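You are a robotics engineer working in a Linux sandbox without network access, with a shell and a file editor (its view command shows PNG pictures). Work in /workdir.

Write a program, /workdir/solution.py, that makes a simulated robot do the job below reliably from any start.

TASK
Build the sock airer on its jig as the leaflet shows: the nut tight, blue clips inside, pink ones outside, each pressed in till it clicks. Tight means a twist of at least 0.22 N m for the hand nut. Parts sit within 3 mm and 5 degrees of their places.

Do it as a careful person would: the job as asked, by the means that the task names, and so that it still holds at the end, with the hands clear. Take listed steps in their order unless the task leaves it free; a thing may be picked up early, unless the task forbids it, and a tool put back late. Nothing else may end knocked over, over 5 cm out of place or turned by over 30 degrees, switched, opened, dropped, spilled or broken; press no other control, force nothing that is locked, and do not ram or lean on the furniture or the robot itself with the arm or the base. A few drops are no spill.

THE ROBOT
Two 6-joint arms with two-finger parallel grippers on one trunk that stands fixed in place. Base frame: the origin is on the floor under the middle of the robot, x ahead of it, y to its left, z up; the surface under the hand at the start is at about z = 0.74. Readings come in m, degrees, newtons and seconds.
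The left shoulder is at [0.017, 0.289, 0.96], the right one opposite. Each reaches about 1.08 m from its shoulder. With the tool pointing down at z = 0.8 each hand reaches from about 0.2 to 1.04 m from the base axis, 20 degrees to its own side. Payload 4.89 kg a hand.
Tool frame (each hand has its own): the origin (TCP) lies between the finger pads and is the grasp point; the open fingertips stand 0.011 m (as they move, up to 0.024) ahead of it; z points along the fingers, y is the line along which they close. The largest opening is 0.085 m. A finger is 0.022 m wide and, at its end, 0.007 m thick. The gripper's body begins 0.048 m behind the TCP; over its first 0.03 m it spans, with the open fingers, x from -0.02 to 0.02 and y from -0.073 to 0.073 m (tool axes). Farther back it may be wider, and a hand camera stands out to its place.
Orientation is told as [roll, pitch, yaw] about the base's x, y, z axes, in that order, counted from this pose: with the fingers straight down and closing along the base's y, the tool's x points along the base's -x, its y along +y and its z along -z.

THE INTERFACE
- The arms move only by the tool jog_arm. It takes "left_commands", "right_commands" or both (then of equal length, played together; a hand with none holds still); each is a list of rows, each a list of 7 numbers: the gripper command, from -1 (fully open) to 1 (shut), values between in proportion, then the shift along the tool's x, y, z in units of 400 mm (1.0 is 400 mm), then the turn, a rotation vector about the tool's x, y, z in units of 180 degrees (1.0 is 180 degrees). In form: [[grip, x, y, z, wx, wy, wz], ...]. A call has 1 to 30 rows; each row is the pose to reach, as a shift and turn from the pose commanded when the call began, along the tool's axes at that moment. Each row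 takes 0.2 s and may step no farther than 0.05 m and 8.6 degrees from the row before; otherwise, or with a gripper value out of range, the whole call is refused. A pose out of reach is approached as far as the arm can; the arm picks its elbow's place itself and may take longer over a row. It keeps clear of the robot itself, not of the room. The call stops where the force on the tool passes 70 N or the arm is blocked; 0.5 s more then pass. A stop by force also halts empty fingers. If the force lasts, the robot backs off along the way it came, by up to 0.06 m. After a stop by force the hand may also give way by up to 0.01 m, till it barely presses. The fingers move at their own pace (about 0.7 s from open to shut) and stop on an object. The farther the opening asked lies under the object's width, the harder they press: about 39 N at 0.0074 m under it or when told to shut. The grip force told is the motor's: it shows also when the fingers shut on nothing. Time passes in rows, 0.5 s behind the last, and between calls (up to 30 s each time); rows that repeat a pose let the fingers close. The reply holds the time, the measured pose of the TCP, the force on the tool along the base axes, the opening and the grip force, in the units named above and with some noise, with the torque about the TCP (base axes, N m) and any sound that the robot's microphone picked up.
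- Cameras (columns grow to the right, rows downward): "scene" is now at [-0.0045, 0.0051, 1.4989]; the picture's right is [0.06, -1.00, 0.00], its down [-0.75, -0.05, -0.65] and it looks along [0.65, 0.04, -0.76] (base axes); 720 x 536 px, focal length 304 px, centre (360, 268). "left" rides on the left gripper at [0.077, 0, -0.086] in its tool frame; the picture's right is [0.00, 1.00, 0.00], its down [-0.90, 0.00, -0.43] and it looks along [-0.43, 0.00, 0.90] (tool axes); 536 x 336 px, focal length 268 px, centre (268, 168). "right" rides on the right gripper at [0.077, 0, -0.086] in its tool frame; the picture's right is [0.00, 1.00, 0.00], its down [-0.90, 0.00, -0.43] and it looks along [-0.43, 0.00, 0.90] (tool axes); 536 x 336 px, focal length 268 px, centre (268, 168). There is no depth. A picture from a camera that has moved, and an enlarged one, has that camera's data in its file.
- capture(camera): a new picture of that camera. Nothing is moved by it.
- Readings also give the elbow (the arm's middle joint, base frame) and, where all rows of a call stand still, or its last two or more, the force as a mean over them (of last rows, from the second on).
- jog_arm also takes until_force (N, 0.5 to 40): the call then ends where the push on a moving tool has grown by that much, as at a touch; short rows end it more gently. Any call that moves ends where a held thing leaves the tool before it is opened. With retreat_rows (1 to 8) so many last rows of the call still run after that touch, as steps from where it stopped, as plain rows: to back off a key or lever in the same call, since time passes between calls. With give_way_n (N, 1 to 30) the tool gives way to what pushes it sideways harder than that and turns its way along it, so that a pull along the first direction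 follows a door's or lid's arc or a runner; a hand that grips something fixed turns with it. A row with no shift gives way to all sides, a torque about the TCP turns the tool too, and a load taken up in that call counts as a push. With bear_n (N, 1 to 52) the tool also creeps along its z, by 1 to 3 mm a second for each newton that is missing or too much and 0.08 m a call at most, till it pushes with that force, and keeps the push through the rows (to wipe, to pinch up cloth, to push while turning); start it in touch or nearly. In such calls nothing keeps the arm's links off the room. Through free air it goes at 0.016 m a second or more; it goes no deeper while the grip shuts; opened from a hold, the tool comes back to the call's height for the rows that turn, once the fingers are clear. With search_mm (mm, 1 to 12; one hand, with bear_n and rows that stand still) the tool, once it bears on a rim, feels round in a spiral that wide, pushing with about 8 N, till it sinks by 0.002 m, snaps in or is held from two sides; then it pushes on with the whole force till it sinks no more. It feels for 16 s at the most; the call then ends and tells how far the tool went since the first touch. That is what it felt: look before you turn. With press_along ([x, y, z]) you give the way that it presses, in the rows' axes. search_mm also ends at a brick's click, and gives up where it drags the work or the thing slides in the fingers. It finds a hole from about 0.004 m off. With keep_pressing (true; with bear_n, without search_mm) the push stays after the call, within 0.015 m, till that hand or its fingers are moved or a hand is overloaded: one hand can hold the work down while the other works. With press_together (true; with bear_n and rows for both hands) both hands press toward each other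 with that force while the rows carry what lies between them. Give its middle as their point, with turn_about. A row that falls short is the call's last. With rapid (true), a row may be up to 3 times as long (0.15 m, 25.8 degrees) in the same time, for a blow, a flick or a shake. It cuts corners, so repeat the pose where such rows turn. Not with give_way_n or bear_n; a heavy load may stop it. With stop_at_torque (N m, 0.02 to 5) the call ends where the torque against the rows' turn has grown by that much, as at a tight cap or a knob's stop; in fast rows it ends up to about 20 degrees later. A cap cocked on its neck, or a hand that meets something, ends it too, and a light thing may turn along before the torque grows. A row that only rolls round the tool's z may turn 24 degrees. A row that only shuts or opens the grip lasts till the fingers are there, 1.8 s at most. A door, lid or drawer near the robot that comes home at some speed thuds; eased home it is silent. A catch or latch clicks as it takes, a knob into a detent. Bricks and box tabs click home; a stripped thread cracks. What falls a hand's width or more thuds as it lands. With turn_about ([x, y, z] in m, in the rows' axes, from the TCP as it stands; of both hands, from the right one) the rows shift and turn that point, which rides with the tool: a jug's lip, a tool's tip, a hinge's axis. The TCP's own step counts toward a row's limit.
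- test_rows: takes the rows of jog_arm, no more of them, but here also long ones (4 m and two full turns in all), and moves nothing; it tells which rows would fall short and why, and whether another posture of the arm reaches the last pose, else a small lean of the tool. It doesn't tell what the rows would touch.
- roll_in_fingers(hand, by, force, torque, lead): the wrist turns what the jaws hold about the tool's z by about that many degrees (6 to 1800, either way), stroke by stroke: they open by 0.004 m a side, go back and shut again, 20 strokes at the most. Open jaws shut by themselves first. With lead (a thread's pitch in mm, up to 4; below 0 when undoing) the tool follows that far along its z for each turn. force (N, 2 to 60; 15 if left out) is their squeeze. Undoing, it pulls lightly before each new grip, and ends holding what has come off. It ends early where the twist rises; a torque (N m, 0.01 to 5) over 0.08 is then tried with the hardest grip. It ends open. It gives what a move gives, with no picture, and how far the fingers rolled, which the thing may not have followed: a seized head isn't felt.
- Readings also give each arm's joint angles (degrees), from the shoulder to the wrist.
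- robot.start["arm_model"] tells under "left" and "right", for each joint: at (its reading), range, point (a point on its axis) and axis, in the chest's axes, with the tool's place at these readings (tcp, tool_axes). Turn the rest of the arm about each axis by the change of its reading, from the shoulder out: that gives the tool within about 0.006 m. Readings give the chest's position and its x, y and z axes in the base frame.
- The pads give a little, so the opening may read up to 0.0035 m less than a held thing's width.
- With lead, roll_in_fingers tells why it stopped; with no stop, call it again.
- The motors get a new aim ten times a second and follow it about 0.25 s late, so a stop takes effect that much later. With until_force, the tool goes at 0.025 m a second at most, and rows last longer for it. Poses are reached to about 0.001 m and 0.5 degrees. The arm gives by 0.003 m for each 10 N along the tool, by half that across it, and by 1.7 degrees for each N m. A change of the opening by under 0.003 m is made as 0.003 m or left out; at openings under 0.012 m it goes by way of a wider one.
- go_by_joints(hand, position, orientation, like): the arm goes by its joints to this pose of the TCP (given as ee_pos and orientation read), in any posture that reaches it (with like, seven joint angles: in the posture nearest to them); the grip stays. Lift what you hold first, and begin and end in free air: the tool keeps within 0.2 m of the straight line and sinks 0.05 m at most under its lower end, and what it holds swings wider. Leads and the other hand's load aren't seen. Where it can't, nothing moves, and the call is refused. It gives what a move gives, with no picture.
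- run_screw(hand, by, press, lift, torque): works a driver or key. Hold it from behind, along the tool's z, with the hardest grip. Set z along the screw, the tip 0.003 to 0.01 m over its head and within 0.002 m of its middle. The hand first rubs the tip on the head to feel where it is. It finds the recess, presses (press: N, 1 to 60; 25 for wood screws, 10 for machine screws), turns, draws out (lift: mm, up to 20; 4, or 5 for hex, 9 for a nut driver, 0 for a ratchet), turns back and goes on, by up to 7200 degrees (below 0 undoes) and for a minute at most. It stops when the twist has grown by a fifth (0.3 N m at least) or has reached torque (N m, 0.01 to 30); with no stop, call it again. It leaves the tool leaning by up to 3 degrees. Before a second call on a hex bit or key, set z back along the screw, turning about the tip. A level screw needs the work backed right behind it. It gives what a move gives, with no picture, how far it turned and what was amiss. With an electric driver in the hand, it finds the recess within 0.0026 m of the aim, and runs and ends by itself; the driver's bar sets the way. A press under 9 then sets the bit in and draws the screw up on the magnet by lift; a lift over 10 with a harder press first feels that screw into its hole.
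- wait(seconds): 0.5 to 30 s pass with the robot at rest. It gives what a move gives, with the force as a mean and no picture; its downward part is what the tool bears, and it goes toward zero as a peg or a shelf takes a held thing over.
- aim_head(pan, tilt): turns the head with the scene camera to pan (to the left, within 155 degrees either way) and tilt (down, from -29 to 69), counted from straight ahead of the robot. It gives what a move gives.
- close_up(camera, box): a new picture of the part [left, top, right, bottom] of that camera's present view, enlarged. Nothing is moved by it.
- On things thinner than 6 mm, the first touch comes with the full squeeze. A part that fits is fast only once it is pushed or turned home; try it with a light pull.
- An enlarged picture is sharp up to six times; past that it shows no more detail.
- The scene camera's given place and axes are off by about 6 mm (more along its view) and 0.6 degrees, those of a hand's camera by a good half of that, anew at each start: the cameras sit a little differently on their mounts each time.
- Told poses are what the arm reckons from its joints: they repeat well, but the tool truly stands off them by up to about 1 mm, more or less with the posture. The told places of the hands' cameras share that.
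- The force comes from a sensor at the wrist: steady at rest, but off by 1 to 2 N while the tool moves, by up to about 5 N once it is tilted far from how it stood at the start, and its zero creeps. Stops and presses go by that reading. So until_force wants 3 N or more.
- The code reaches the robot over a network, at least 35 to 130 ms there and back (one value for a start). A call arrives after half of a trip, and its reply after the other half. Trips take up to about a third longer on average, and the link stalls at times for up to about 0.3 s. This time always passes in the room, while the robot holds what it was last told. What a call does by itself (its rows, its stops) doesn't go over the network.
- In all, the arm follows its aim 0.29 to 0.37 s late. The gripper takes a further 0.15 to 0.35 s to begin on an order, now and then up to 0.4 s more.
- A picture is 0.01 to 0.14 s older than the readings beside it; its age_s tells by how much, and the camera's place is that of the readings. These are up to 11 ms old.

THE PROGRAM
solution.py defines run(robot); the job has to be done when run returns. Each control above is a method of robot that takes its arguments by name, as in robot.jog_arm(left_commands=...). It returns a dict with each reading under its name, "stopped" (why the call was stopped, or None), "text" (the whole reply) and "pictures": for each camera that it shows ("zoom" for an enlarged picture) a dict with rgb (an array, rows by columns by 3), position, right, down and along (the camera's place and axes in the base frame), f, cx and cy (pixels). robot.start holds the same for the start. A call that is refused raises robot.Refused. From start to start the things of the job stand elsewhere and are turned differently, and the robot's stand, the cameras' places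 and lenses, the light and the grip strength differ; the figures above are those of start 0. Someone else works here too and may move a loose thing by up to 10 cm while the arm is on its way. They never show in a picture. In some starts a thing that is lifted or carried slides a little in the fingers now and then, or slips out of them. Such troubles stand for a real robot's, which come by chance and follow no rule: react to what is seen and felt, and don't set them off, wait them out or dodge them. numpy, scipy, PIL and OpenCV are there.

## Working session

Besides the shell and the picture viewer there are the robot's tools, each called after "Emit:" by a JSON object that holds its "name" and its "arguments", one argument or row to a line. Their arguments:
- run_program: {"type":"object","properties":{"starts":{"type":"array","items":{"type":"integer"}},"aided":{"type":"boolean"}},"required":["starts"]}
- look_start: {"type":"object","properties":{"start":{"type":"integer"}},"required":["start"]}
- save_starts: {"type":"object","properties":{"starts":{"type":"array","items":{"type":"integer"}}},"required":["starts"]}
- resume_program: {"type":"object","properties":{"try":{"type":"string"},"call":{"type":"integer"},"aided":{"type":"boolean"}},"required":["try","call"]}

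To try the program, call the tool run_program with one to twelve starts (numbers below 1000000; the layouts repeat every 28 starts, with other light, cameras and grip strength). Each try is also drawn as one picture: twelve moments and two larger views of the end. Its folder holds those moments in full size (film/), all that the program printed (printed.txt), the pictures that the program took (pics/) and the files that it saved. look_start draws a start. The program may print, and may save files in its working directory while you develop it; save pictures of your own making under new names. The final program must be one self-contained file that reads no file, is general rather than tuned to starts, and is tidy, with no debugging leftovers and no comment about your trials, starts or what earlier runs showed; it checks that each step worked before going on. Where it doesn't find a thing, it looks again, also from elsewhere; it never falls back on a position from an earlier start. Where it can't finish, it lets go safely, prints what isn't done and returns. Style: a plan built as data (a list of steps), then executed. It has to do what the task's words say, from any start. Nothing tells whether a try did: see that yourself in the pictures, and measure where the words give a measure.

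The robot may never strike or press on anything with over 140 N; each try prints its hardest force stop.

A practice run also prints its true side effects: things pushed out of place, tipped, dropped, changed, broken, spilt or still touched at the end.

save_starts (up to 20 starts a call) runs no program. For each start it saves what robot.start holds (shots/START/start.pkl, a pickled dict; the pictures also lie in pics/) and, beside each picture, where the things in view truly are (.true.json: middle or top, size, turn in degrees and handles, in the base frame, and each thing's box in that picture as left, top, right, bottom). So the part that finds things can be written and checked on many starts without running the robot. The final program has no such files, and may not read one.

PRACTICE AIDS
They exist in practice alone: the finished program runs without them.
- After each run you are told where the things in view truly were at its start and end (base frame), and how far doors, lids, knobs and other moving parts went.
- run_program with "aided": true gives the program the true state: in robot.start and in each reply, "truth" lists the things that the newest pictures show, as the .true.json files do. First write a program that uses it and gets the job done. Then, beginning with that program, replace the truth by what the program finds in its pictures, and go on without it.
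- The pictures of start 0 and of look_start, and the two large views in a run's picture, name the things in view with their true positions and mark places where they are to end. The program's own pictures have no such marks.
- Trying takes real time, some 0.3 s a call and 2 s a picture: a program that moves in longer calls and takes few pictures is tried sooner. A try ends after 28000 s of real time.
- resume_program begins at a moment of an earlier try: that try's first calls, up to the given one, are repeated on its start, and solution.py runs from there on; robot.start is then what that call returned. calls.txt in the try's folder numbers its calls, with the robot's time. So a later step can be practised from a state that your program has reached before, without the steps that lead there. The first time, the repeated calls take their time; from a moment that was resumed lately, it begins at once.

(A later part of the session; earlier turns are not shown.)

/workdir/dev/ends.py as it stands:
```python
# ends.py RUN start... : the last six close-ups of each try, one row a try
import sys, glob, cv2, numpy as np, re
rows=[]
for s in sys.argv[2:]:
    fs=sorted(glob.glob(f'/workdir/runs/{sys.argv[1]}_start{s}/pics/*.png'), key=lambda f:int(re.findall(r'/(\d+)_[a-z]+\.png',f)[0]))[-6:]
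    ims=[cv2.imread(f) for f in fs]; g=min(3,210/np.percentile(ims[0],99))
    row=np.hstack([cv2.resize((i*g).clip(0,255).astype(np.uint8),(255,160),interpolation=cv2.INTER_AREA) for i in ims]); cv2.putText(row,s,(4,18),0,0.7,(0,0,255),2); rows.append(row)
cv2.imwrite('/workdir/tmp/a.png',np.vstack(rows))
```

Emit:
{"name": "run_program", "arguments": {
  "starts": [240,241,242,243,244,245,246,247,248,249,250,251]
}}

```text
start 240: the program ran to its end; ended at 1213 s after 567 calls; force stops 0; side effects: none; picture: runs/068_start240/film.png
truly, at the start (base frame, m): airer arm middle [0.573, 0.28, 0.747], turned 19.0 degrees; airer arm middle [0.562, 0.363, 0.747], turned -1.0 degrees; airer arm middle [0.657, 0.572, 0.747], turned -74.0 degrees; airer arm middle [0.648, 0.42, 0.747], turned 6.0 degrees; airer arm middle [0.642, 0.463, 0.747], turned 4.0 degrees; airer arm middle [0.436, 0.46, 0.747], turned -78.0 degrees; sock clip middle [0.618, -0.221, 0.778], turned 36.0 degrees; sock clip middle [0.576, -0.251, 0.778], turned 36.0 degrees; sock clip middle [0.507, -0.244, 0.778], turned 36.0 degrees; sock clip middle [0.591, -0.183, 0.778], turned 36.0 degrees; sock clip middle [0.453, -0.17, 0.778], turned 36.0 degrees; sock clip middle [0.48, -0.207, 0.778], turned 36.0 degrees; sock clip middle [0.495, -0.139, 0.778], turned 36.0 degrees; sock clip middle [0.549, -0.214, 0.778], turned 36.0 degrees; sock clip middle [0.564, -0.146, 0.778], turned 36.0 degrees; sock clip middle [0.522, -0.177, 0.778], turned 36.0 degrees
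truly, at the end (base frame, m): airer arm middle [0.695, 0.059, 0.825], turned -29.0 degrees; airer arm middle [0.696, 0.14, 0.825], turned 30.0 degrees; airer arm middle [0.624, 0.019, 0.825], turned -90.0 degrees; airer arm middle [0.625, 0.181, 0.825], turned 90.0 degrees; airer arm middle [0.555, 0.141, 0.825], turned 151.0 degrees; airer arm middle [0.554, 0.06, 0.825], turned -150.0 degrees; sock clip middle [0.557, 0.061, 0.854], turned 31.0 degrees; sock clip middle [0.624, 0.022, 0.854], turned 90.0 degrees; sock clip middle [0.692, 0.061, 0.854], turned 151.0 degrees; sock clip middle [0.693, 0.139, 0.854], turned 31.0 degrees; sock clip middle [0.625, 0.178, 0.854], turned 91.0 degrees; sock clip middle [0.557, 0.139, 0.854], turned 151.0 degrees; sock clip middle [0.51, 0.165, 0.854], turned 150.0 degrees; sock clip middle [0.625, -0.032, 0.854], turned 91.0 degrees; sock clip middle [0.625, 0.232, 0.854], turned 90.0 degrees; sock clip middle [0.51, 0.034, 0.854], turned 31.0 degrees
fit arm 3: stopped in row 10 (left hand): the held thing left the tool; the commanded pose is now the measured one
fit arm 6: the green arm did not come up
The airer is built.

start 241: the program ran to its end; ended at 1063 s after 485 calls; force stops 0; side effects: none; picture: runs/068_start241/film.png
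truly, at the start (base frame, m): airer arm middle [0.458, 0.011, 0.747], turned -165.0 degrees; airer arm middle [0.777, 0.107, 0.747], turned 112.0 degrees; airer arm middle [0.625, 0.103, 0.747], turned 160.0 degrees; airer arm middle [0.634, 0.408, 0.747], turned 22.0 degrees; airer arm middle [0.581, 0.199, 0.747], turned -17.0 degrees; airer arm middle [0.65, 0.302, 0.747], turned -20.0 degrees; sock clip middle [0.666, -0.465, 0.778], turned -33.0 degrees; sock clip middle [0.622, -0.437, 0.778], turned -33.0 degrees; sock clip middle [0.604, -0.37, 0.778], turned -33.0 degrees; sock clip middle [0.691, -0.427, 0.778], turned -33.0 degrees; sock clip middle [0.655, -0.293, 0.778], turned -33.0 degrees; sock clip middle [0.629, -0.331, 0.778], turned -33.0 degrees; sock clip middle [0.698, -0.322, 0.778], turned -33.0 degrees; sock clip middle [0.648, -0.398, 0.778], turned -33.0 degrees; sock clip middle [0.716, -0.389, 0.778], turned -33.0 degrees; sock clip middle [0.673, -0.36, 0.778], turned -33.0 degrees
truly, at the end (base frame, m): airer arm middle [0.676, -0.019, 0.825], turned 90.0 degrees; airer arm middle [0.745, -0.141, 0.825], turned -30.0 degrees; airer arm middle [0.746, -0.059, 0.825], turned 30.0 degrees; airer arm middle [0.674, -0.181, 0.825], turned -90.0 degrees; airer arm middle [0.605, -0.06, 0.825], turned 151.0 degrees; airer arm middle [0.605, -0.141, 0.825], turned -149.0 degrees; sock clip middle [0.675, -0.178, 0.854], turned -90.0 degrees; sock clip middle [0.608, -0.061, 0.854], turned -29.0 degrees; sock clip middle [0.676, -0.022, 0.854], turned -90.0 degrees; sock clip middle [0.608, -0.139, 0.854], turned 31.0 degrees; sock clip middle [0.742, -0.14, 0.854], turned -30.0 degrees; sock clip middle [0.743, -0.061, 0.854], turned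 31.0 degrees; sock clip middle [0.789, -0.167, 0.854], turned -31.0 degrees; sock clip middle [0.562, -0.167, 0.854], turned 31.0 degrees; sock clip middle [0.674, -0.232, 0.854], turned -90.0 degrees; sock clip middle [0.676, 0.032, 0.854], turned -90.0 degrees
The airer is built.

start 242: the program ran to its end; ended at 1235 s after 554 calls; force stops 0; side effects: none; picture: runs/068_start242/film.png
truly, at the start (base frame, m): airer arm middle [0.638, 0.127, 0.747], turned -173.0 degrees; airer arm middle [0.903, 0.283, 0.747], turned 111.0 degrees; airer arm middle [0.607, 0.222, 0.747], turned 174.0 degrees; airer arm middle [0.856, 0.471, 0.747], turned 144.0 degrees; airer arm middle [0.743, 0.377, 0.747], turned -177.0 degrees; airer arm middle [0.781, 0.319, 0.747], turned -13.0 degrees; sock clip middle [0.735, -0.263, 0.778], turned 31.0 degrees; sock clip middle [0.691, -0.289, 0.778], turned 31.0 degrees; sock clip middle [0.623, -0.276, 0.778], turned 31.0 degrees; sock clip middle [0.712, -0.223, 0.778], turned 31.0 degrees; sock clip middle [0.576, -0.197, 0.778], turned 31.0 degrees; sock clip middle [0.599, -0.237, 0.778], turned 31.0 degrees; sock clip middle [0.62, -0.171, 0.778], turned 31.0 degrees; sock clip middle [0.667, -0.25, 0.778], turned 31.0 degrees; sock clip middle [0.688, -0.184, 0.778], turned 31.0 degrees; sock clip middle [0.644, -0.21, 0.778], turned 31.0 degrees
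truly, at the end (base frame, m): airer arm middle [0.776, 0.081, 0.825], turned 90.0 degrees; airer arm middle [0.846, 0.04, 0.825], turned 30.0 degrees; airer arm middle [0.845, -0.042, 0.825], turned -31.0 degrees; airer arm middle [0.774, -0.081, 0.825], turned -90.0 degrees; airer arm middle [0.706, 0.041, 0.825], turned 150.0 degrees; airer arm middle [0.704, -0.04, 0.825], turned -150.0 degrees; sock clip middle [0.843, 0.038, 0.854], turned 30.0 degrees; sock clip middle [0.707, -0.039, 0.854], turned 30.0 degrees; sock clip middle [0.774, -0.078, 0.854], turned 90.0 degrees; sock clip middle [0.842, -0.041, 0.854], turned -31.0 degrees; sock clip middle [0.776, 0.078, 0.854], turned 90.0 degrees; sock clip middle [0.708, 0.04, 0.854], turned -31.0 degrees; sock clip middle [0.89, 0.066, 0.854], turned 31.0 degrees; sock clip middle [0.661, -0.066, 0.854], turned 30.0 degrees; sock clip middle [0.776, 0.132, 0.854], turned 90.0 degrees; sock clip middle [0.662, 0.067, 0.854], turned -31.0 degrees
The airer is built.

start 243: the program ran to its end; ended at 1140 s after 516 calls; force stops 0; side effects: none; picture: runs/068_start243/film.png
truly, at the start (base frame, m): airer arm middle [0.551, 0.167, 0.747], turned 11.0 degrees; airer arm middle [0.407, 0.237, 0.747], turned -134.0 degrees; airer arm middle [0.544, 0.29, 0.747], turned 20.0 degrees; airer arm middle [0.724, 0.283, 0.747], turned -19.0 degrees; airer arm middle [0.564, 0.42, 0.747], turned -12.0 degrees; airer arm middle [0.612, 0.546, 0.747], turned -5.0 degrees; sock clip middle [0.523, -0.323, 0.778], turned -30.0 degrees; sock clip middle [0.479, -0.296, 0.778], turned -30.0 degrees; sock clip middle [0.457, -0.23, 0.778], turned -30.0 degrees; sock clip middle [0.547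, -0.283, 0.778], turned -30.0 degrees; sock clip middle [0.504, -0.151, 0.778], turned -30.0 degrees; sock clip middle [0.48, -0.191, 0.778], turned -30.0 degrees; sock clip middle [0.549, -0.177, 0.778], turned -30.0 degrees; sock clip middle [0.502, -0.257, 0.778], turned -30.0 degrees; sock clip middle [0.57, -0.243, 0.778], turned -30.0 degrees; sock clip middle [0.525, -0.217, 0.778], turned -30.0 degrees
truly, at the end (base frame, m): airer arm middle [0.626, -0.081, 0.825], turned -90.0 degrees; airer arm middle [0.625, 0.081, 0.825], turned 91.0 degrees; airer arm middle [0.696, 0.041, 0.825], turned 31.0 degrees; airer arm middle [0.696, -0.041, 0.825], turned -29.0 degrees; airer arm middle [0.555, 0.04, 0.825], turned 150.0 degrees; airer arm middle [0.555, -0.04, 0.825], turned -150.0 degrees; sock clip middle [0.626, -0.078, 0.854], turned -90.0 degrees; sock clip middle [0.558, -0.039, 0.854], turned 30.0 degrees; sock clip middle [0.625, 0.078, 0.854], turned -89.0 degrees; sock clip middle [0.558, 0.039, 0.854], turned -30.0 degrees; sock clip middle [0.693, -0.039, 0.854], turned -29.0 degrees; sock clip middle [0.693, 0.039, 0.854], turned 31.0 degrees; sock clip middle [0.74, 0.067, 0.854], turned 30.0 degrees; sock clip middle [0.511, -0.066, 0.854], turned 29.0 degrees; sock clip middle [0.511, 0.065, 0.854], turned -30.0 degrees; sock clip middle [0.624, 0.132, 0.854], turned -89.0 degrees
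fit arm 2: stopped in row 5 (left hand): the held thing left the tool; the commanded pose is now the measured one
The airer is built.

start 244: the program ran to its end; ended at 1149 s after 475 calls; force stops 0; side effects: none; picture: runs/068_start244/film.png
truly, at the start (base frame, m): airer arm middle [0.472, 0.208, 0.747], turned -81.0 degrees; airer arm middle [0.618, 0.28, 0.747], turned -33.0 degrees; airer arm middle [0.772, 0.344, 0.747], turned 1.0 degrees; airer arm middle [0.766, 0.445, 0.747], turned 84.0 degrees; airer arm middle [0.709, 0.608, 0.747], turned -4.0 degrees; airer arm middle [0.574, 0.497, 0.747], turned -14.0 degrees; sock clip middle [0.833, -0.189, 0.778], turned -16.0 degrees; sock clip middle [0.783, -0.175, 0.778], turned -16.0 degrees; sock clip middle [0.746, -0.116, 0.778], turned -16.0 degrees; sock clip middle [0.846, -0.145, 0.778], turned -16.0 degrees; sock clip middle [0.771, -0.028, 0.778], turned -16.0 degrees; sock clip middle [0.758, -0.072, 0.778], turned -16.0 degrees; sock clip middle [0.821, -0.042, 0.778], turned -16.0 degrees; sock clip middle [0.796, -0.13, 0.778], turned -16.0 degrees; sock clip middle [0.858, -0.1, 0.778], turned -16.0 degrees; sock clip middle [0.808, -0.086, 0.778], turned -16.0 degrees
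truly, at the end (base frame, m): airer arm middle [0.676, 0.181, 0.825], turned 90.0 degrees; airer arm middle [0.745, 0.059, 0.825], turned -29.0 degrees; airer arm middle [0.746, 0.14, 0.825], turned 30.0 degrees; airer arm middle [0.606, 0.141, 0.825], turned 150.0 degrees; airer arm middle [0.675, 0.019, 0.825], turned -90.0 degrees; airer arm middle [0.605, 0.059, 0.825], turned -150.0 degrees; sock clip middle [0.607, 0.061, 0.854], turned 31.0 degrees; sock clip middle [0.608, 0.139, 0.854], turned -30.0 degrees; sock clip middle [0.743, 0.139, 0.854], turned 30.0 degrees; sock clip middle [0.676, 0.178, 0.854], turned 90.0 degrees; sock clip middle [0.675, 0.022, 0.854], turned -89.0 degrees; sock clip middle [0.743, 0.061, 0.854], turned -30.0 degrees; sock clip middle [0.79, 0.034, 0.854], turned -30.0 degrees; sock clip middle [0.561, 0.034, 0.854], turned 30.0 degrees; sock clip middle [0.675, -0.032, 0.854], turned -89.0 degrees; sock clip middle [0.676, 0.232, 0.854], turned 90.0 degrees
The airer is built.

start 245: the program ran to its end; ended at 1222 s after 549 calls; force stops 0; side effects: none; picture: runs/068_start245/film.png
truly, at the start (base frame, m): airer arm middle [0.959, 0.124, 0.747], turned -45.0 degrees; airer arm middle [0.642, 0.331, 0.747], turned -42.0 degrees; airer arm middle [0.748, 0.535, 0.747], turned 102.0 degrees; airer arm middle [0.593, 0.518, 0.747], turned -32.0 degrees; airer arm middle [0.714, 0.432, 0.747], turned 12.0 degrees; airer arm middle [0.81, 0.382, 0.747], turned 88.0 degrees; sock clip middle [0.905, -0.231, 0.778], turned 7.0 degrees; sock clip middle [0.853, -0.237, 0.778], turned 7.0 degrees; sock clip middle [0.796, -0.198, 0.778], turned 7.0 degrees; sock clip middle [0.899, -0.186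, 0.778], turned 7.0 degrees; sock clip middle [0.785, -0.107, 0.778], turned 7.0 degrees; sock clip middle [0.79, -0.152, 0.778], turned 7.0 degrees; sock clip middle [0.837, -0.1, 0.778], turned 7.0 degrees; sock clip middle [0.848, -0.192, 0.778], turned 7.0 degrees; sock clip middle [0.894, -0.14, 0.778], turned 7.0 degrees; sock clip middle [0.842, -0.146, 0.778], turned 7.0 degrees
truly, at the end (base frame, m): airer arm middle [0.795, 0.01, 0.825], turned -30.0 degrees; airer arm middle [0.795, 0.091, 0.825], turned 30.0 degrees; airer arm middle [0.726, -0.031, 0.825], turned -90.0 degrees; airer arm middle [0.656, 0.01, 0.825], turned -150.0 degrees; airer arm middle [0.655, 0.09, 0.825], turned 151.0 degrees; airer arm middle [0.725, 0.131, 0.825], turned 90.0 degrees; sock clip middle [0.726, -0.028, 0.854], turned 90.0 degrees; sock clip middle [0.658, 0.011, 0.854], turned 29.0 degrees; sock clip middle [0.793, 0.09, 0.854], turned 31.0 degrees; sock clip middle [0.657, 0.088, 0.854], turned -30.0 degrees; sock clip middle [0.793, 0.011, 0.854], turned -30.0 degrees; sock clip middle [0.725, 0.128, 0.854], turned 90.0 degrees; sock clip middle [0.839, 0.117, 0.854], turned 30.0 degrees; sock clip middle [0.611, -0.016, 0.854], turned 29.0 degrees; sock clip middle [0.726, -0.082, 0.854], turned 90.0 degrees; sock clip middle [0.725, 0.182, 0.854], turned 91.0 degrees
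The airer is built.

start 246: the program ran to its end; ended at 1169 s after 510 calls; force stops 0; side effects: none; picture: runs/068_start246/film.png
truly, at the start (base frame, m): airer arm middle [0.67, 0.116, 0.747], turned 1.0 degrees; airer arm middle [0.401, 0.057, 0.747], turned -37.0 degrees; airer arm middle [0.696, 0.427, 0.747], turned 15.0 degrees; airer arm middle [0.681, 0.236, 0.747], turned 11.0 degrees; airer arm middle [0.547, 0.319, 0.747], turned -174.0 degrees; airer arm middle [0.418, 0.201, 0.747], turned -6.0 degrees; sock clip middle [0.821, -0.317, 0.778], turned 39.0 degrees; sock clip middle [0.781, -0.349, 0.778], turned 39.0 degrees; sock clip middle [0.712, -0.346, 0.778], turned 39.0 degrees; sock clip middle [0.793, -0.281, 0.778], turned 39.0 degrees; sock clip middle [0.654, -0.274, 0.778], turned 39.0 degrees; sock clip middle [0.683, -0.31, 0.778], turned 39.0 degrees; sock clip middle [0.694, -0.242, 0.778], turned 39.0 degrees; sock clip middle [0.752, -0.313, 0.778], turned 39.0 degrees; sock clip middle [0.764, -0.245, 0.778], turned 39.0 degrees; sock clip middle [0.723, -0.278, 0.778], turned 39.0 degrees
truly, at the end (base frame, m): airer arm middle [0.625, -0.131, 0.825], turned -90.0 degrees; airer arm middle [0.695, -0.01, 0.825], turned 30.0 degrees; airer arm middle [0.555, -0.09, 0.825], turned -150.0 degrees; airer arm middle [0.695, -0.091, 0.825], turned -30.0 degrees; airer arm middle [0.555, -0.009, 0.825], turned 150.0 degrees; airer arm middle [0.626, 0.031, 0.825], turned 90.0 degrees; sock clip middle [0.625, -0.128, 0.854], turned 90.0 degrees; sock clip middle [0.558, -0.088, 0.854], turned 31.0 degrees; sock clip middle [0.558, -0.01, 0.854], turned 150.0 degrees; sock clip middle [0.693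, -0.011, 0.854], turned 30.0 degrees; sock clip middle [0.692, -0.09, 0.854], turned -30.0 degrees; sock clip middle [0.626, 0.028, 0.854], turned 90.0 degrees; sock clip middle [0.74, 0.016, 0.854], turned 30.0 degrees; sock clip middle [0.511, -0.115, 0.854], turned 30.0 degrees; sock clip middle [0.626, 0.082, 0.854], turned 90.0 degrees; sock clip middle [0.511, 0.016, 0.854], turned 150.0 degrees
The airer is built.

start 247: the program ran to its end; ended at 1085 s after 480 calls; force stops 0; side effects: none; picture: runs/068_start247/film.png
truly, at the start (base frame, m): airer arm middle [0.844, -0.103, 0.747], turned -68.0 degrees; airer arm middle [0.38, 0.165, 0.747], turned 79.0 degrees; airer arm middle [0.463, 0.131, 0.747], turned 48.0 degrees; airer arm middle [0.729, 0.352, 0.747], turned 89.0 degrees; airer arm middle [0.522, 0.282, 0.747], turned 22.0 degrees; airer arm middle [0.602, 0.442, 0.747], turned 47.0 degrees; sock clip middle [0.782, -0.388, 0.778], turned -20.0 degrees; sock clip middle [0.733, -0.371, 0.778], turned -20.0 degrees; sock clip middle [0.699, -0.31, 0.778], turned -20.0 degrees; sock clip middle [0.797, -0.345, 0.778], turned -20.0 degrees; sock clip middle [0.73, -0.223, 0.778], turned -20.0 degrees; sock clip middle [0.715, -0.267, 0.778], turned -20.0 degrees; sock clip middle [0.779, -0.241, 0.778], turned -20.0 degrees; sock clip middle [0.748, -0.327, 0.778], turned -20.0 degrees; sock clip middle [0.813, -0.302, 0.778], turned -20.0 degrees; sock clip middle [0.764, -0.284, 0.778], turned -20.0 degrees
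truly, at the end (base frame, m): airer arm middle [0.696, -0.01, 0.825], turned 30.0 degrees; airer arm middle [0.556, -0.009, 0.825], turned 150.0 degrees; airer arm middle [0.626, 0.031, 0.825], turned 90.0 degrees; airer arm middle [0.624, -0.131, 0.825], turned -90.0 degrees; airer arm middle [0.555, -0.09, 0.825], turned -150.0 degrees; airer arm middle [0.695, -0.092, 0.825], turned -31.0 degrees; sock clip middle [0.693, -0.09, 0.854], turned -31.0 degrees; sock clip middle [0.557, -0.089, 0.854], turned 30.0 degrees; sock clip middle [0.558, -0.011, 0.854], turned -30.0 degrees; sock clip middle [0.624, -0.128, 0.854], turned -90.0 degrees; sock clip middle [0.693, -0.011, 0.854], turned 30.0 degrees; sock clip middle [0.626, 0.028, 0.854], turned 90.0 degrees; sock clip middle [0.74, 0.016, 0.854], turned 30.0 degrees; sock clip middle [0.511, -0.116, 0.854], turned 30.0 degrees; sock clip middle [0.739, -0.118, 0.854], turned -31.0 degrees; sock clip middle [0.627, 0.082, 0.854], turned 89.0 degrees
The airer is built.

start 248: the program ran to its end; ended at 1258 s after 559 calls; force stops 0; side effects: none; picture: runs/068_start248/film.png
truly, at the start (base frame, m): airer arm middle [0.457, 0.162, 0.747], turned -69.0 degrees; airer arm middle [0.712, 0.244, 0.747], turned -43.0 degrees; airer arm middle [0.478, 0.308, 0.747], turned 14.0 degrees; airer arm middle [0.667, 0.354, 0.747], turned -30.0 degrees; airer arm middle [0.625, 0.486, 0.747], turned -138.0 degrees; airer arm middle [0.743, 0.485, 0.747], turned 112.0 degrees; sock clip middle [0.858, -0.205, 0.778], turned 27.0 degrees; sock clip middle [0.812, -0.229, 0.778], turned 27.0 degrees; sock clip middle [0.744, -0.212, 0.778], turned 27.0 degrees; sock clip middle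 [0.837, -0.164, 0.778], turned 27.0 degrees; sock clip middle [0.702, -0.13, 0.778], turned 27.0 degrees; sock clip middle [0.723, -0.171, 0.778], turned 27.0 degrees; sock clip middle [0.749, -0.106, 0.778], turned 27.0 degrees; sock clip middle [0.791, -0.188, 0.778], turned 27.0 degrees; sock clip middle [0.816, -0.123, 0.778], turned 27.0 degrees; sock clip middle [0.77, -0.147, 0.778], turned 27.0 degrees
truly, at the end (base frame, m): airer arm middle [0.676, 0.131, 0.825], turned 90.0 degrees; airer arm middle [0.745, 0.009, 0.825], turned -30.0 degrees; airer arm middle [0.606, 0.091, 0.825], turned 150.0 degrees; airer arm middle [0.746, 0.089, 0.825], turned 29.0 degrees; airer arm middle [0.604, 0.01, 0.825], turned -150.0 degrees; airer arm middle [0.674, -0.031, 0.825], turned -91.0 degrees; sock clip middle [0.674, -0.028, 0.854], turned 90.0 degrees; sock clip middle [0.607, 0.011, 0.854], turned 30.0 degrees; sock clip middle [0.608, 0.09, 0.854], turned -30.0 degrees; sock clip middle [0.676, 0.128, 0.854], turned 90.0 degrees; sock clip middle [0.743, 0.088, 0.854], turned 29.0 degrees; sock clip middle [0.743, 0.01, 0.854], turned -30.0 degrees; sock clip middle [0.673, -0.082, 0.854], turned 90.0 degrees; sock clip middle [0.676, 0.182, 0.854], turned 89.0 degrees; sock clip middle [0.789, -0.016, 0.854], turned -30.0 degrees; sock clip middle [0.791, 0.114, 0.854], turned 29.0 degrees
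The airer is built.

start 249: the program ran to its end; ended at 1133 s after 471 calls; force stops 0; side effects: none; picture: runs/068_start249/film.png
truly, at the start (base frame, m): airer arm middle [0.553, 0.184, 0.747], turned -89.0 degrees; airer arm middle [0.719, 0.24, 0.747], turned -57.0 degrees; airer arm middle [0.483, 0.281, 0.747], turned -4.0 degrees; airer arm middle [0.632, 0.325, 0.747], turned -2.0 degrees; airer arm middle [0.599, 0.399, 0.747], turned 172.0 degrees; airer arm middle [0.674, 0.496, 0.747], turned -167.0 degrees; sock clip middle [0.632, -0.348, 0.778], turned -11.0 degrees; sock clip middle [0.581, -0.338, 0.778], turned -11.0 degrees; sock clip middle [0.539, -0.283, 0.778], turned -11.0 degrees; sock clip middle [0.641, -0.303, 0.778], turned -11.0 degrees; sock clip middle [0.557, -0.192, 0.778], turned -11.0 degrees; sock clip middle [0.548, -0.238, 0.778], turned -11.0 degrees; sock clip middle [0.608, -0.203, 0.778], turned -11.0 degrees; sock clip middle [0.59, -0.293, 0.778], turned -11.0 degrees; sock clip middle [0.65, -0.258, 0.778], turned -11.0 degrees; sock clip middle [0.599, -0.248, 0.778], turned -11.0 degrees
truly, at the end (base frame, m): airer arm middle [0.625, 0.081, 0.825], turned 91.0 degrees; airer arm middle [0.695, 0.04, 0.825], turned 31.0 degrees; airer arm middle [0.555, 0.04, 0.825], turned 151.0 degrees; airer arm middle [0.555, -0.041, 0.825], turned -149.0 degrees; airer arm middle [0.625, -0.081, 0.825], turned -90.0 degrees; airer arm middle [0.696, -0.04, 0.825], turned -29.0 degrees; sock clip middle [0.693, -0.039, 0.854], turned -29.0 degrees; sock clip middle [0.625, -0.078, 0.854], turned 91.0 degrees; sock clip middle [0.558, 0.038, 0.854], turned -29.0 degrees; sock clip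 middle [0.558, -0.039, 0.854], turned 31.0 degrees; sock clip middle [0.693, 0.039, 0.854], turned 31.0 degrees; sock clip middle [0.625, 0.078, 0.854], turned 91.0 degrees; sock clip middle [0.625, 0.132, 0.854], turned 91.0 degrees; sock clip middle [0.625, -0.132, 0.854], turned 90.0 degrees; sock clip middle [0.511, -0.067, 0.854], turned 31.0 degrees; sock clip middle [0.51, 0.065, 0.854], turned -29.0 degrees
The airer is built.

start 250: the program ran to its end; ended at 1184 s after 534 calls; force stops 0; side effects: none; picture: runs/068_start250/film.png
truly, at the start (base frame, m): airer arm middle [0.437, 0.254, 0.747], turned 81.0 degrees; airer arm middle [0.684, 0.181, 0.747], turned 158.0 degrees; airer arm middle [0.873, 0.004, 0.747], turned -25.0 degrees; airer arm middle [0.797, 0.281, 0.747], turned 64.0 degrees; airer arm middle [0.543, 0.091, 0.747], turned -8.0 degrees; airer arm middle [0.606, 0.388, 0.747], turned -53.0 degrees; sock clip middle [0.6, -0.404, 0.778], turned -26.0 degrees; sock clip middle [0.554, -0.381, 0.778], turned -26.0 degrees; sock clip middle [0.527, -0.317, 0.778], turned -26.0 degrees; sock clip middle [0.62, -0.362, 0.778], turned -26.0 degrees; sock clip middle [0.566, -0.234, 0.778], turned -26.0 degrees; sock clip middle [0.546, -0.276, 0.778], turned -26.0 degrees; sock clip middle [0.613, -0.257, 0.778], turned -26.0 degrees; sock clip middle [0.573, -0.34, 0.778], turned -26.0 degrees; sock clip middle [0.64, -0.321, 0.778], turned -26.0 degrees; sock clip middle [0.593, -0.298, 0.778], turned -26.0 degrees
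truly, at the end (base frame, m): airer arm middle [0.605, -0.009, 0.825], turned 150.0 degrees; airer arm middle [0.746, -0.01, 0.825], turned 30.0 degrees; airer arm middle [0.675, -0.131, 0.825], turned -90.0 degrees; airer arm middle [0.605, -0.089, 0.825], turned -151.0 degrees; airer arm middle [0.675, 0.031, 0.825], turned 90.0 degrees; airer arm middle [0.745, -0.092, 0.825], turned -30.0 degrees; sock clip middle [0.743, -0.09, 0.854], turned -30.0 degrees; sock clip middle [0.675, -0.128, 0.854], turned -90.0 degrees; sock clip middle [0.608, -0.011, 0.854], turned -30.0 degrees; sock clip middle [0.607, -0.088, 0.854], turned 29.0 degrees; sock clip middle [0.744, -0.012, 0.854], turned 30.0 degrees; sock clip middle [0.675, 0.028, 0.854], turned -90.0 degrees; sock clip middle [0.675, 0.082, 0.854], turned -90.0 degrees; sock clip middle [0.675, -0.182, 0.854], turned -90.0 degrees; sock clip middle [0.56, -0.114, 0.854], turned 29.0 degrees; sock clip middle [0.561, 0.016, 0.854], turned -29.0 degrees
The airer is built.

start 251: the program ran to its end; ended at 1831 s after 801 calls; force stops 0; side effects: none; picture: runs/068_start251/film.png
truly, at the start (base frame, m): airer arm middle [0.859, -0.08, 0.747], turned -84.0 degrees; airer arm middle [0.493, 0.053, 0.747], turned -107.0 degrees; airer arm middle [0.652, 0.128, 0.747], turned -86.0 degrees; airer arm middle [0.727, 0.226, 0.747], turned 178.0 degrees; airer arm middle [0.499, 0.424, 0.747], turned 56.0 degrees; airer arm middle [0.55, 0.304, 0.747], turned 161.0 degrees; sock clip middle [0.756, -0.475, 0.778], turned -6.0 degrees; sock clip middle [0.704, -0.469, 0.778], turned -6.0 degrees; sock clip middle [0.658, -0.418, 0.778], turned -6.0 degrees; sock clip middle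 [0.761, -0.429, 0.778], turned -6.0 degrees; sock clip middle [0.667, -0.327, 0.778], turned -6.0 degrees; sock clip middle [0.663, -0.372, 0.778], turned -6.0 degrees; sock clip middle [0.719, -0.332, 0.778], turned -6.0 degrees; sock clip middle [0.709, -0.424, 0.778], turned -6.0 degrees; sock clip middle [0.766, -0.383, 0.778], turned -6.0 degrees; sock clip middle [0.714, -0.378, 0.778], turned -6.0 degrees
truly, at the end (base frame, m): airer arm middle [0.675, -0.182, 0.825], turned -90.0 degrees; airer arm middle [0.745, -0.06, 0.825], turned 30.0 degrees; airer arm middle [0.745, -0.14, 0.825], turned -30.0 degrees; airer arm middle [0.605, -0.06, 0.825], turned 150.0 degrees; airer arm middle [0.675, -0.019, 0.825], turned 90.0 degrees; airer arm middle [0.606, -0.141, 0.825], turned -150.0 degrees; sock clip middle [0.675, -0.179, 0.854], turned 90.0 degrees; sock clip middle [0.608, -0.139, 0.854], turned 31.0 degrees; sock clip middle [0.675, -0.022, 0.854], turned 90.0 degrees; sock clip middle [0.608, -0.062, 0.854], turned -29.0 degrees; sock clip middle [0.743, -0.139, 0.854], turned -30.0 degrees; sock clip middle [0.742, -0.061, 0.854], turned 30.0 degrees; sock clip middle [0.789, -0.034, 0.854], turned 30.0 degrees; sock clip middle [0.561, -0.166, 0.854], turned 30.0 degrees; sock clip middle [0.561, -0.035, 0.854], turned -29.0 degrees; sock clip middle [0.675, 0.032, 0.854], turned 90.0 degrees
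fit arm 3: stopped in row 4 (left hand): the held thing left the tool; the commanded pose is now the measured one
fit blue clip 4: stopped in row 4 (right hand): the held thing left the tool; the commanded pose is now the measured one
The airer is built.
```

```bash
cd /workdir && cmp solution.py tmp/solution_068.py && echo same && python dev/ends.py 068 240 241 242 243 244 245 && cp tmp/a.png tmp/ends_a.png && python dev/ends.py 068 246 247 248 249 250 251 && cp tmp/a.png tmp/ends_b.png && ls -la tmp/ends_*.png
```

```text
same
-rw-r--r-- 1 agent agent 2104392 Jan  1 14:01 tmp/ends_a.png
-rw-r--r-- 1 agent agent 2094387 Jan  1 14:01 tmp/ends_b.png
```

View /workdir/tmp/ends_a.png

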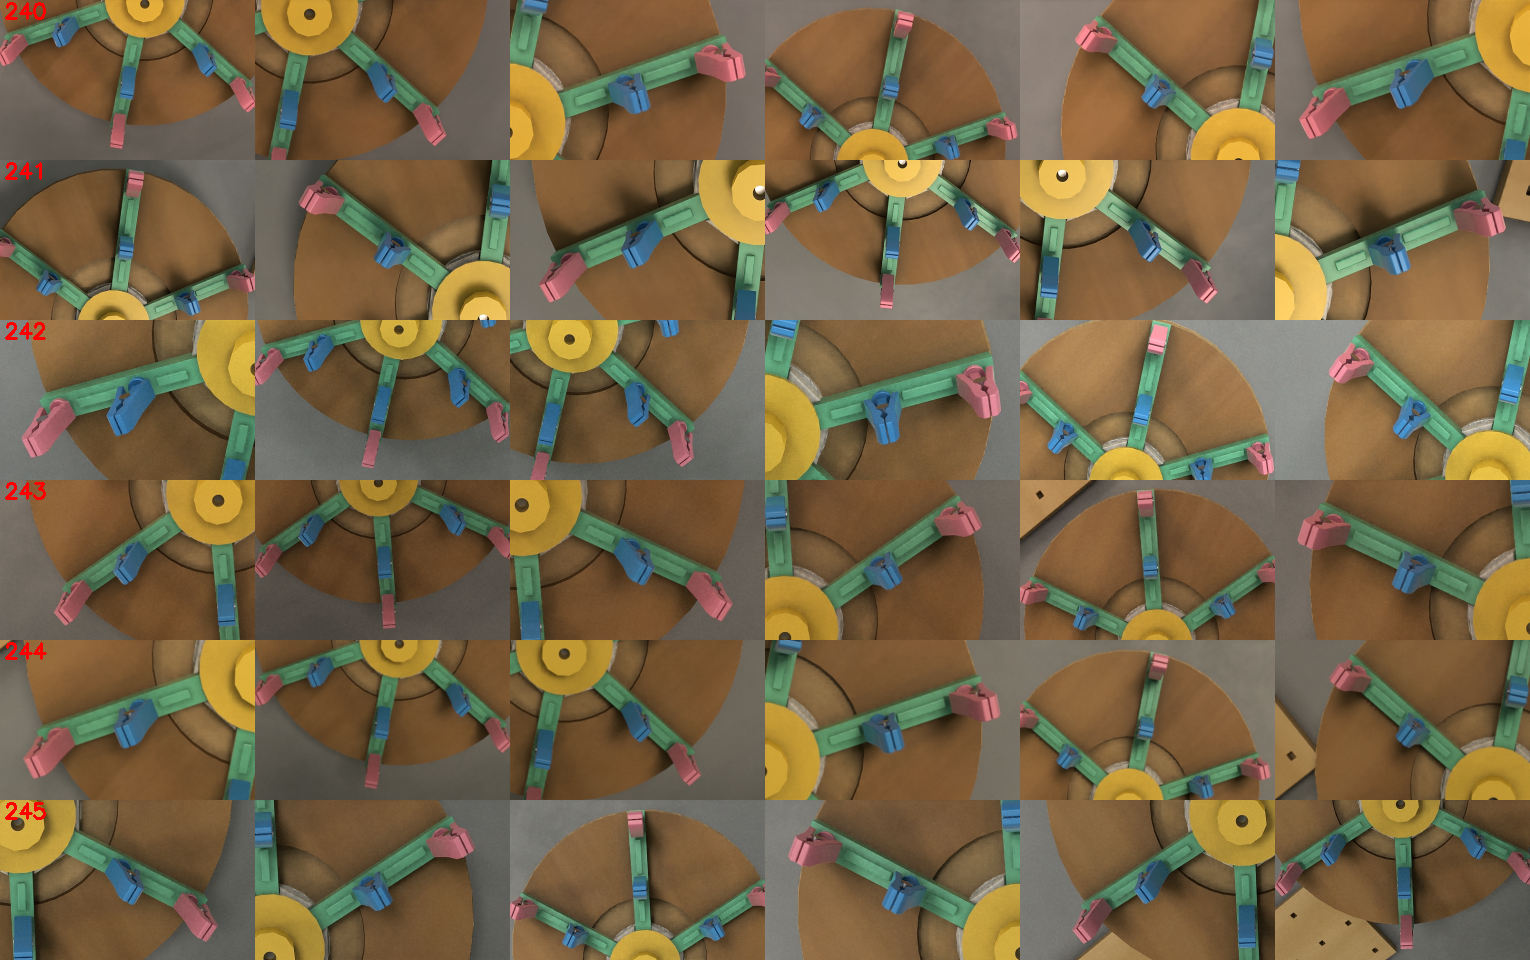

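View /workdir/tmp/ends_b.png

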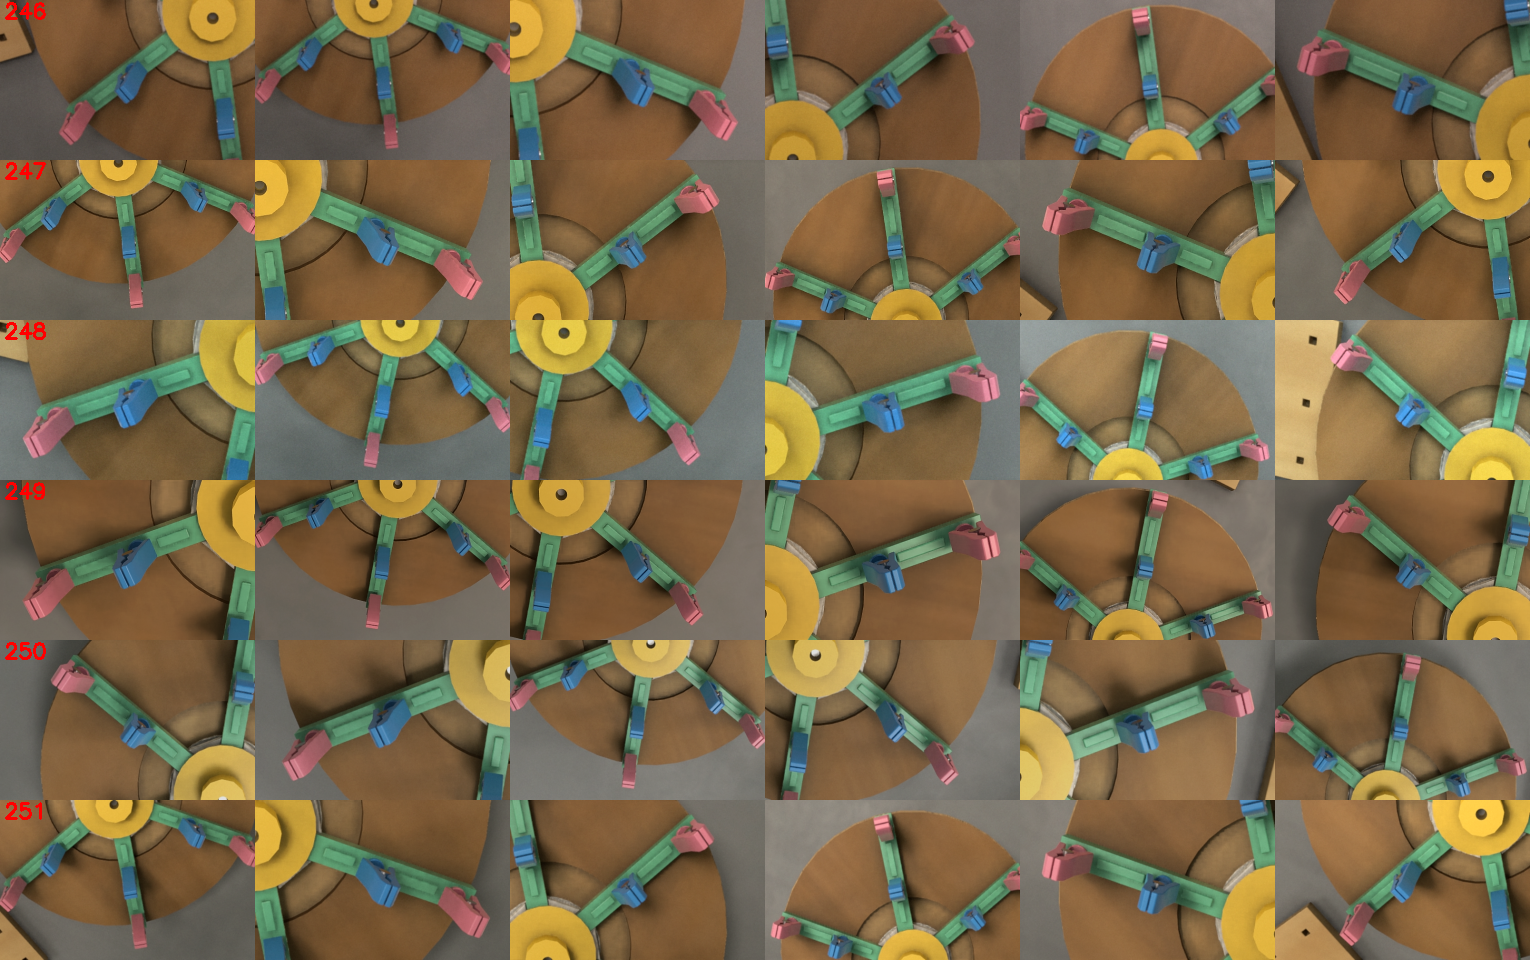

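```bash
cd /workdir && python -m py_compile solution.py && grep -nE "open\(|pickle|imwrite|imread|np\.load|np\.save|truth|\.save\(|TODO|debug" solution.py; grep -nE "^(import|from) " solution.py; ls; ls -d */ | head; find . -name printed.txt -path "*068*" | sort | head -20
```

```text
7:import contextlib
8:import copy
9:import itertools
10:from collections import namedtuple
12:import cv2
13:import numpy as np
14:from scipy import ndimage
15:from scipy.optimize import least_squares
16:from scipy.spatial.transform import Rotation
__pycache__
dev
pics
runs
shots
solution.py
src
start0
tmp
__pycache__/
dev/
pics/
runs/
shots/
src/
start0/
tmp/
./runs/068_start240/printed.txt
./runs/068_start241/printed.txt
./runs/068_start242/printed.txt
./runs/068_start243/printed.txt
./runs/068_start244/printed.txt
./runs/068_start245/printed.txt
./runs/068_start246/printed.txt
./runs/068_start247/printed.txt
./runs/068_start248/printed.txt
./runs/068_start249/printed.txt
./runs/068_start250/printed.txt
./runs/068_start251/printed.txt
```

```bash
cd /workdir && for f in $(find . -name printed.txt -path "*068*" | sort); do echo "== $f"; cat $f | cut -c1-170 | tail -12; done | head -150
```

```text
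== ./runs/068_start240/printed.txt
fit arm 3: stopped in row 10 (left hand): the held thing left the tool; the commanded pose is now the measured one
fit arm 6: the green arm did not come up
The airer is built.
== ./runs/068_start241/printed.txt
The airer is built.
== ./runs/068_start242/printed.txt
The airer is built.
== ./runs/068_start243/printed.txt
fit arm 2: stopped in row 5 (left hand): the held thing left the tool; the commanded pose is now the measured one
The airer is built.
== ./runs/068_start244/printed.txt
The airer is built.
== ./runs/068_start245/printed.txt
The airer is built.
== ./runs/068_start246/printed.txt
The airer is built.
== ./runs/068_start247/printed.txt
The airer is built.
== ./runs/068_start248/printed.txt
The airer is built.
== ./runs/068_start249/printed.txt
The airer is built.
== ./runs/068_start250/printed.txt
The airer is built.
== ./runs/068_start251/printed.txt
fit arm 3: stopped in row 4 (left hand): the held thing left the tool; the commanded pose is now the measured one
fit blue clip 4: stopped in row 4 (right hand): the held thing left the tool; the commanded pose is now the measured one
The airer is built.
```

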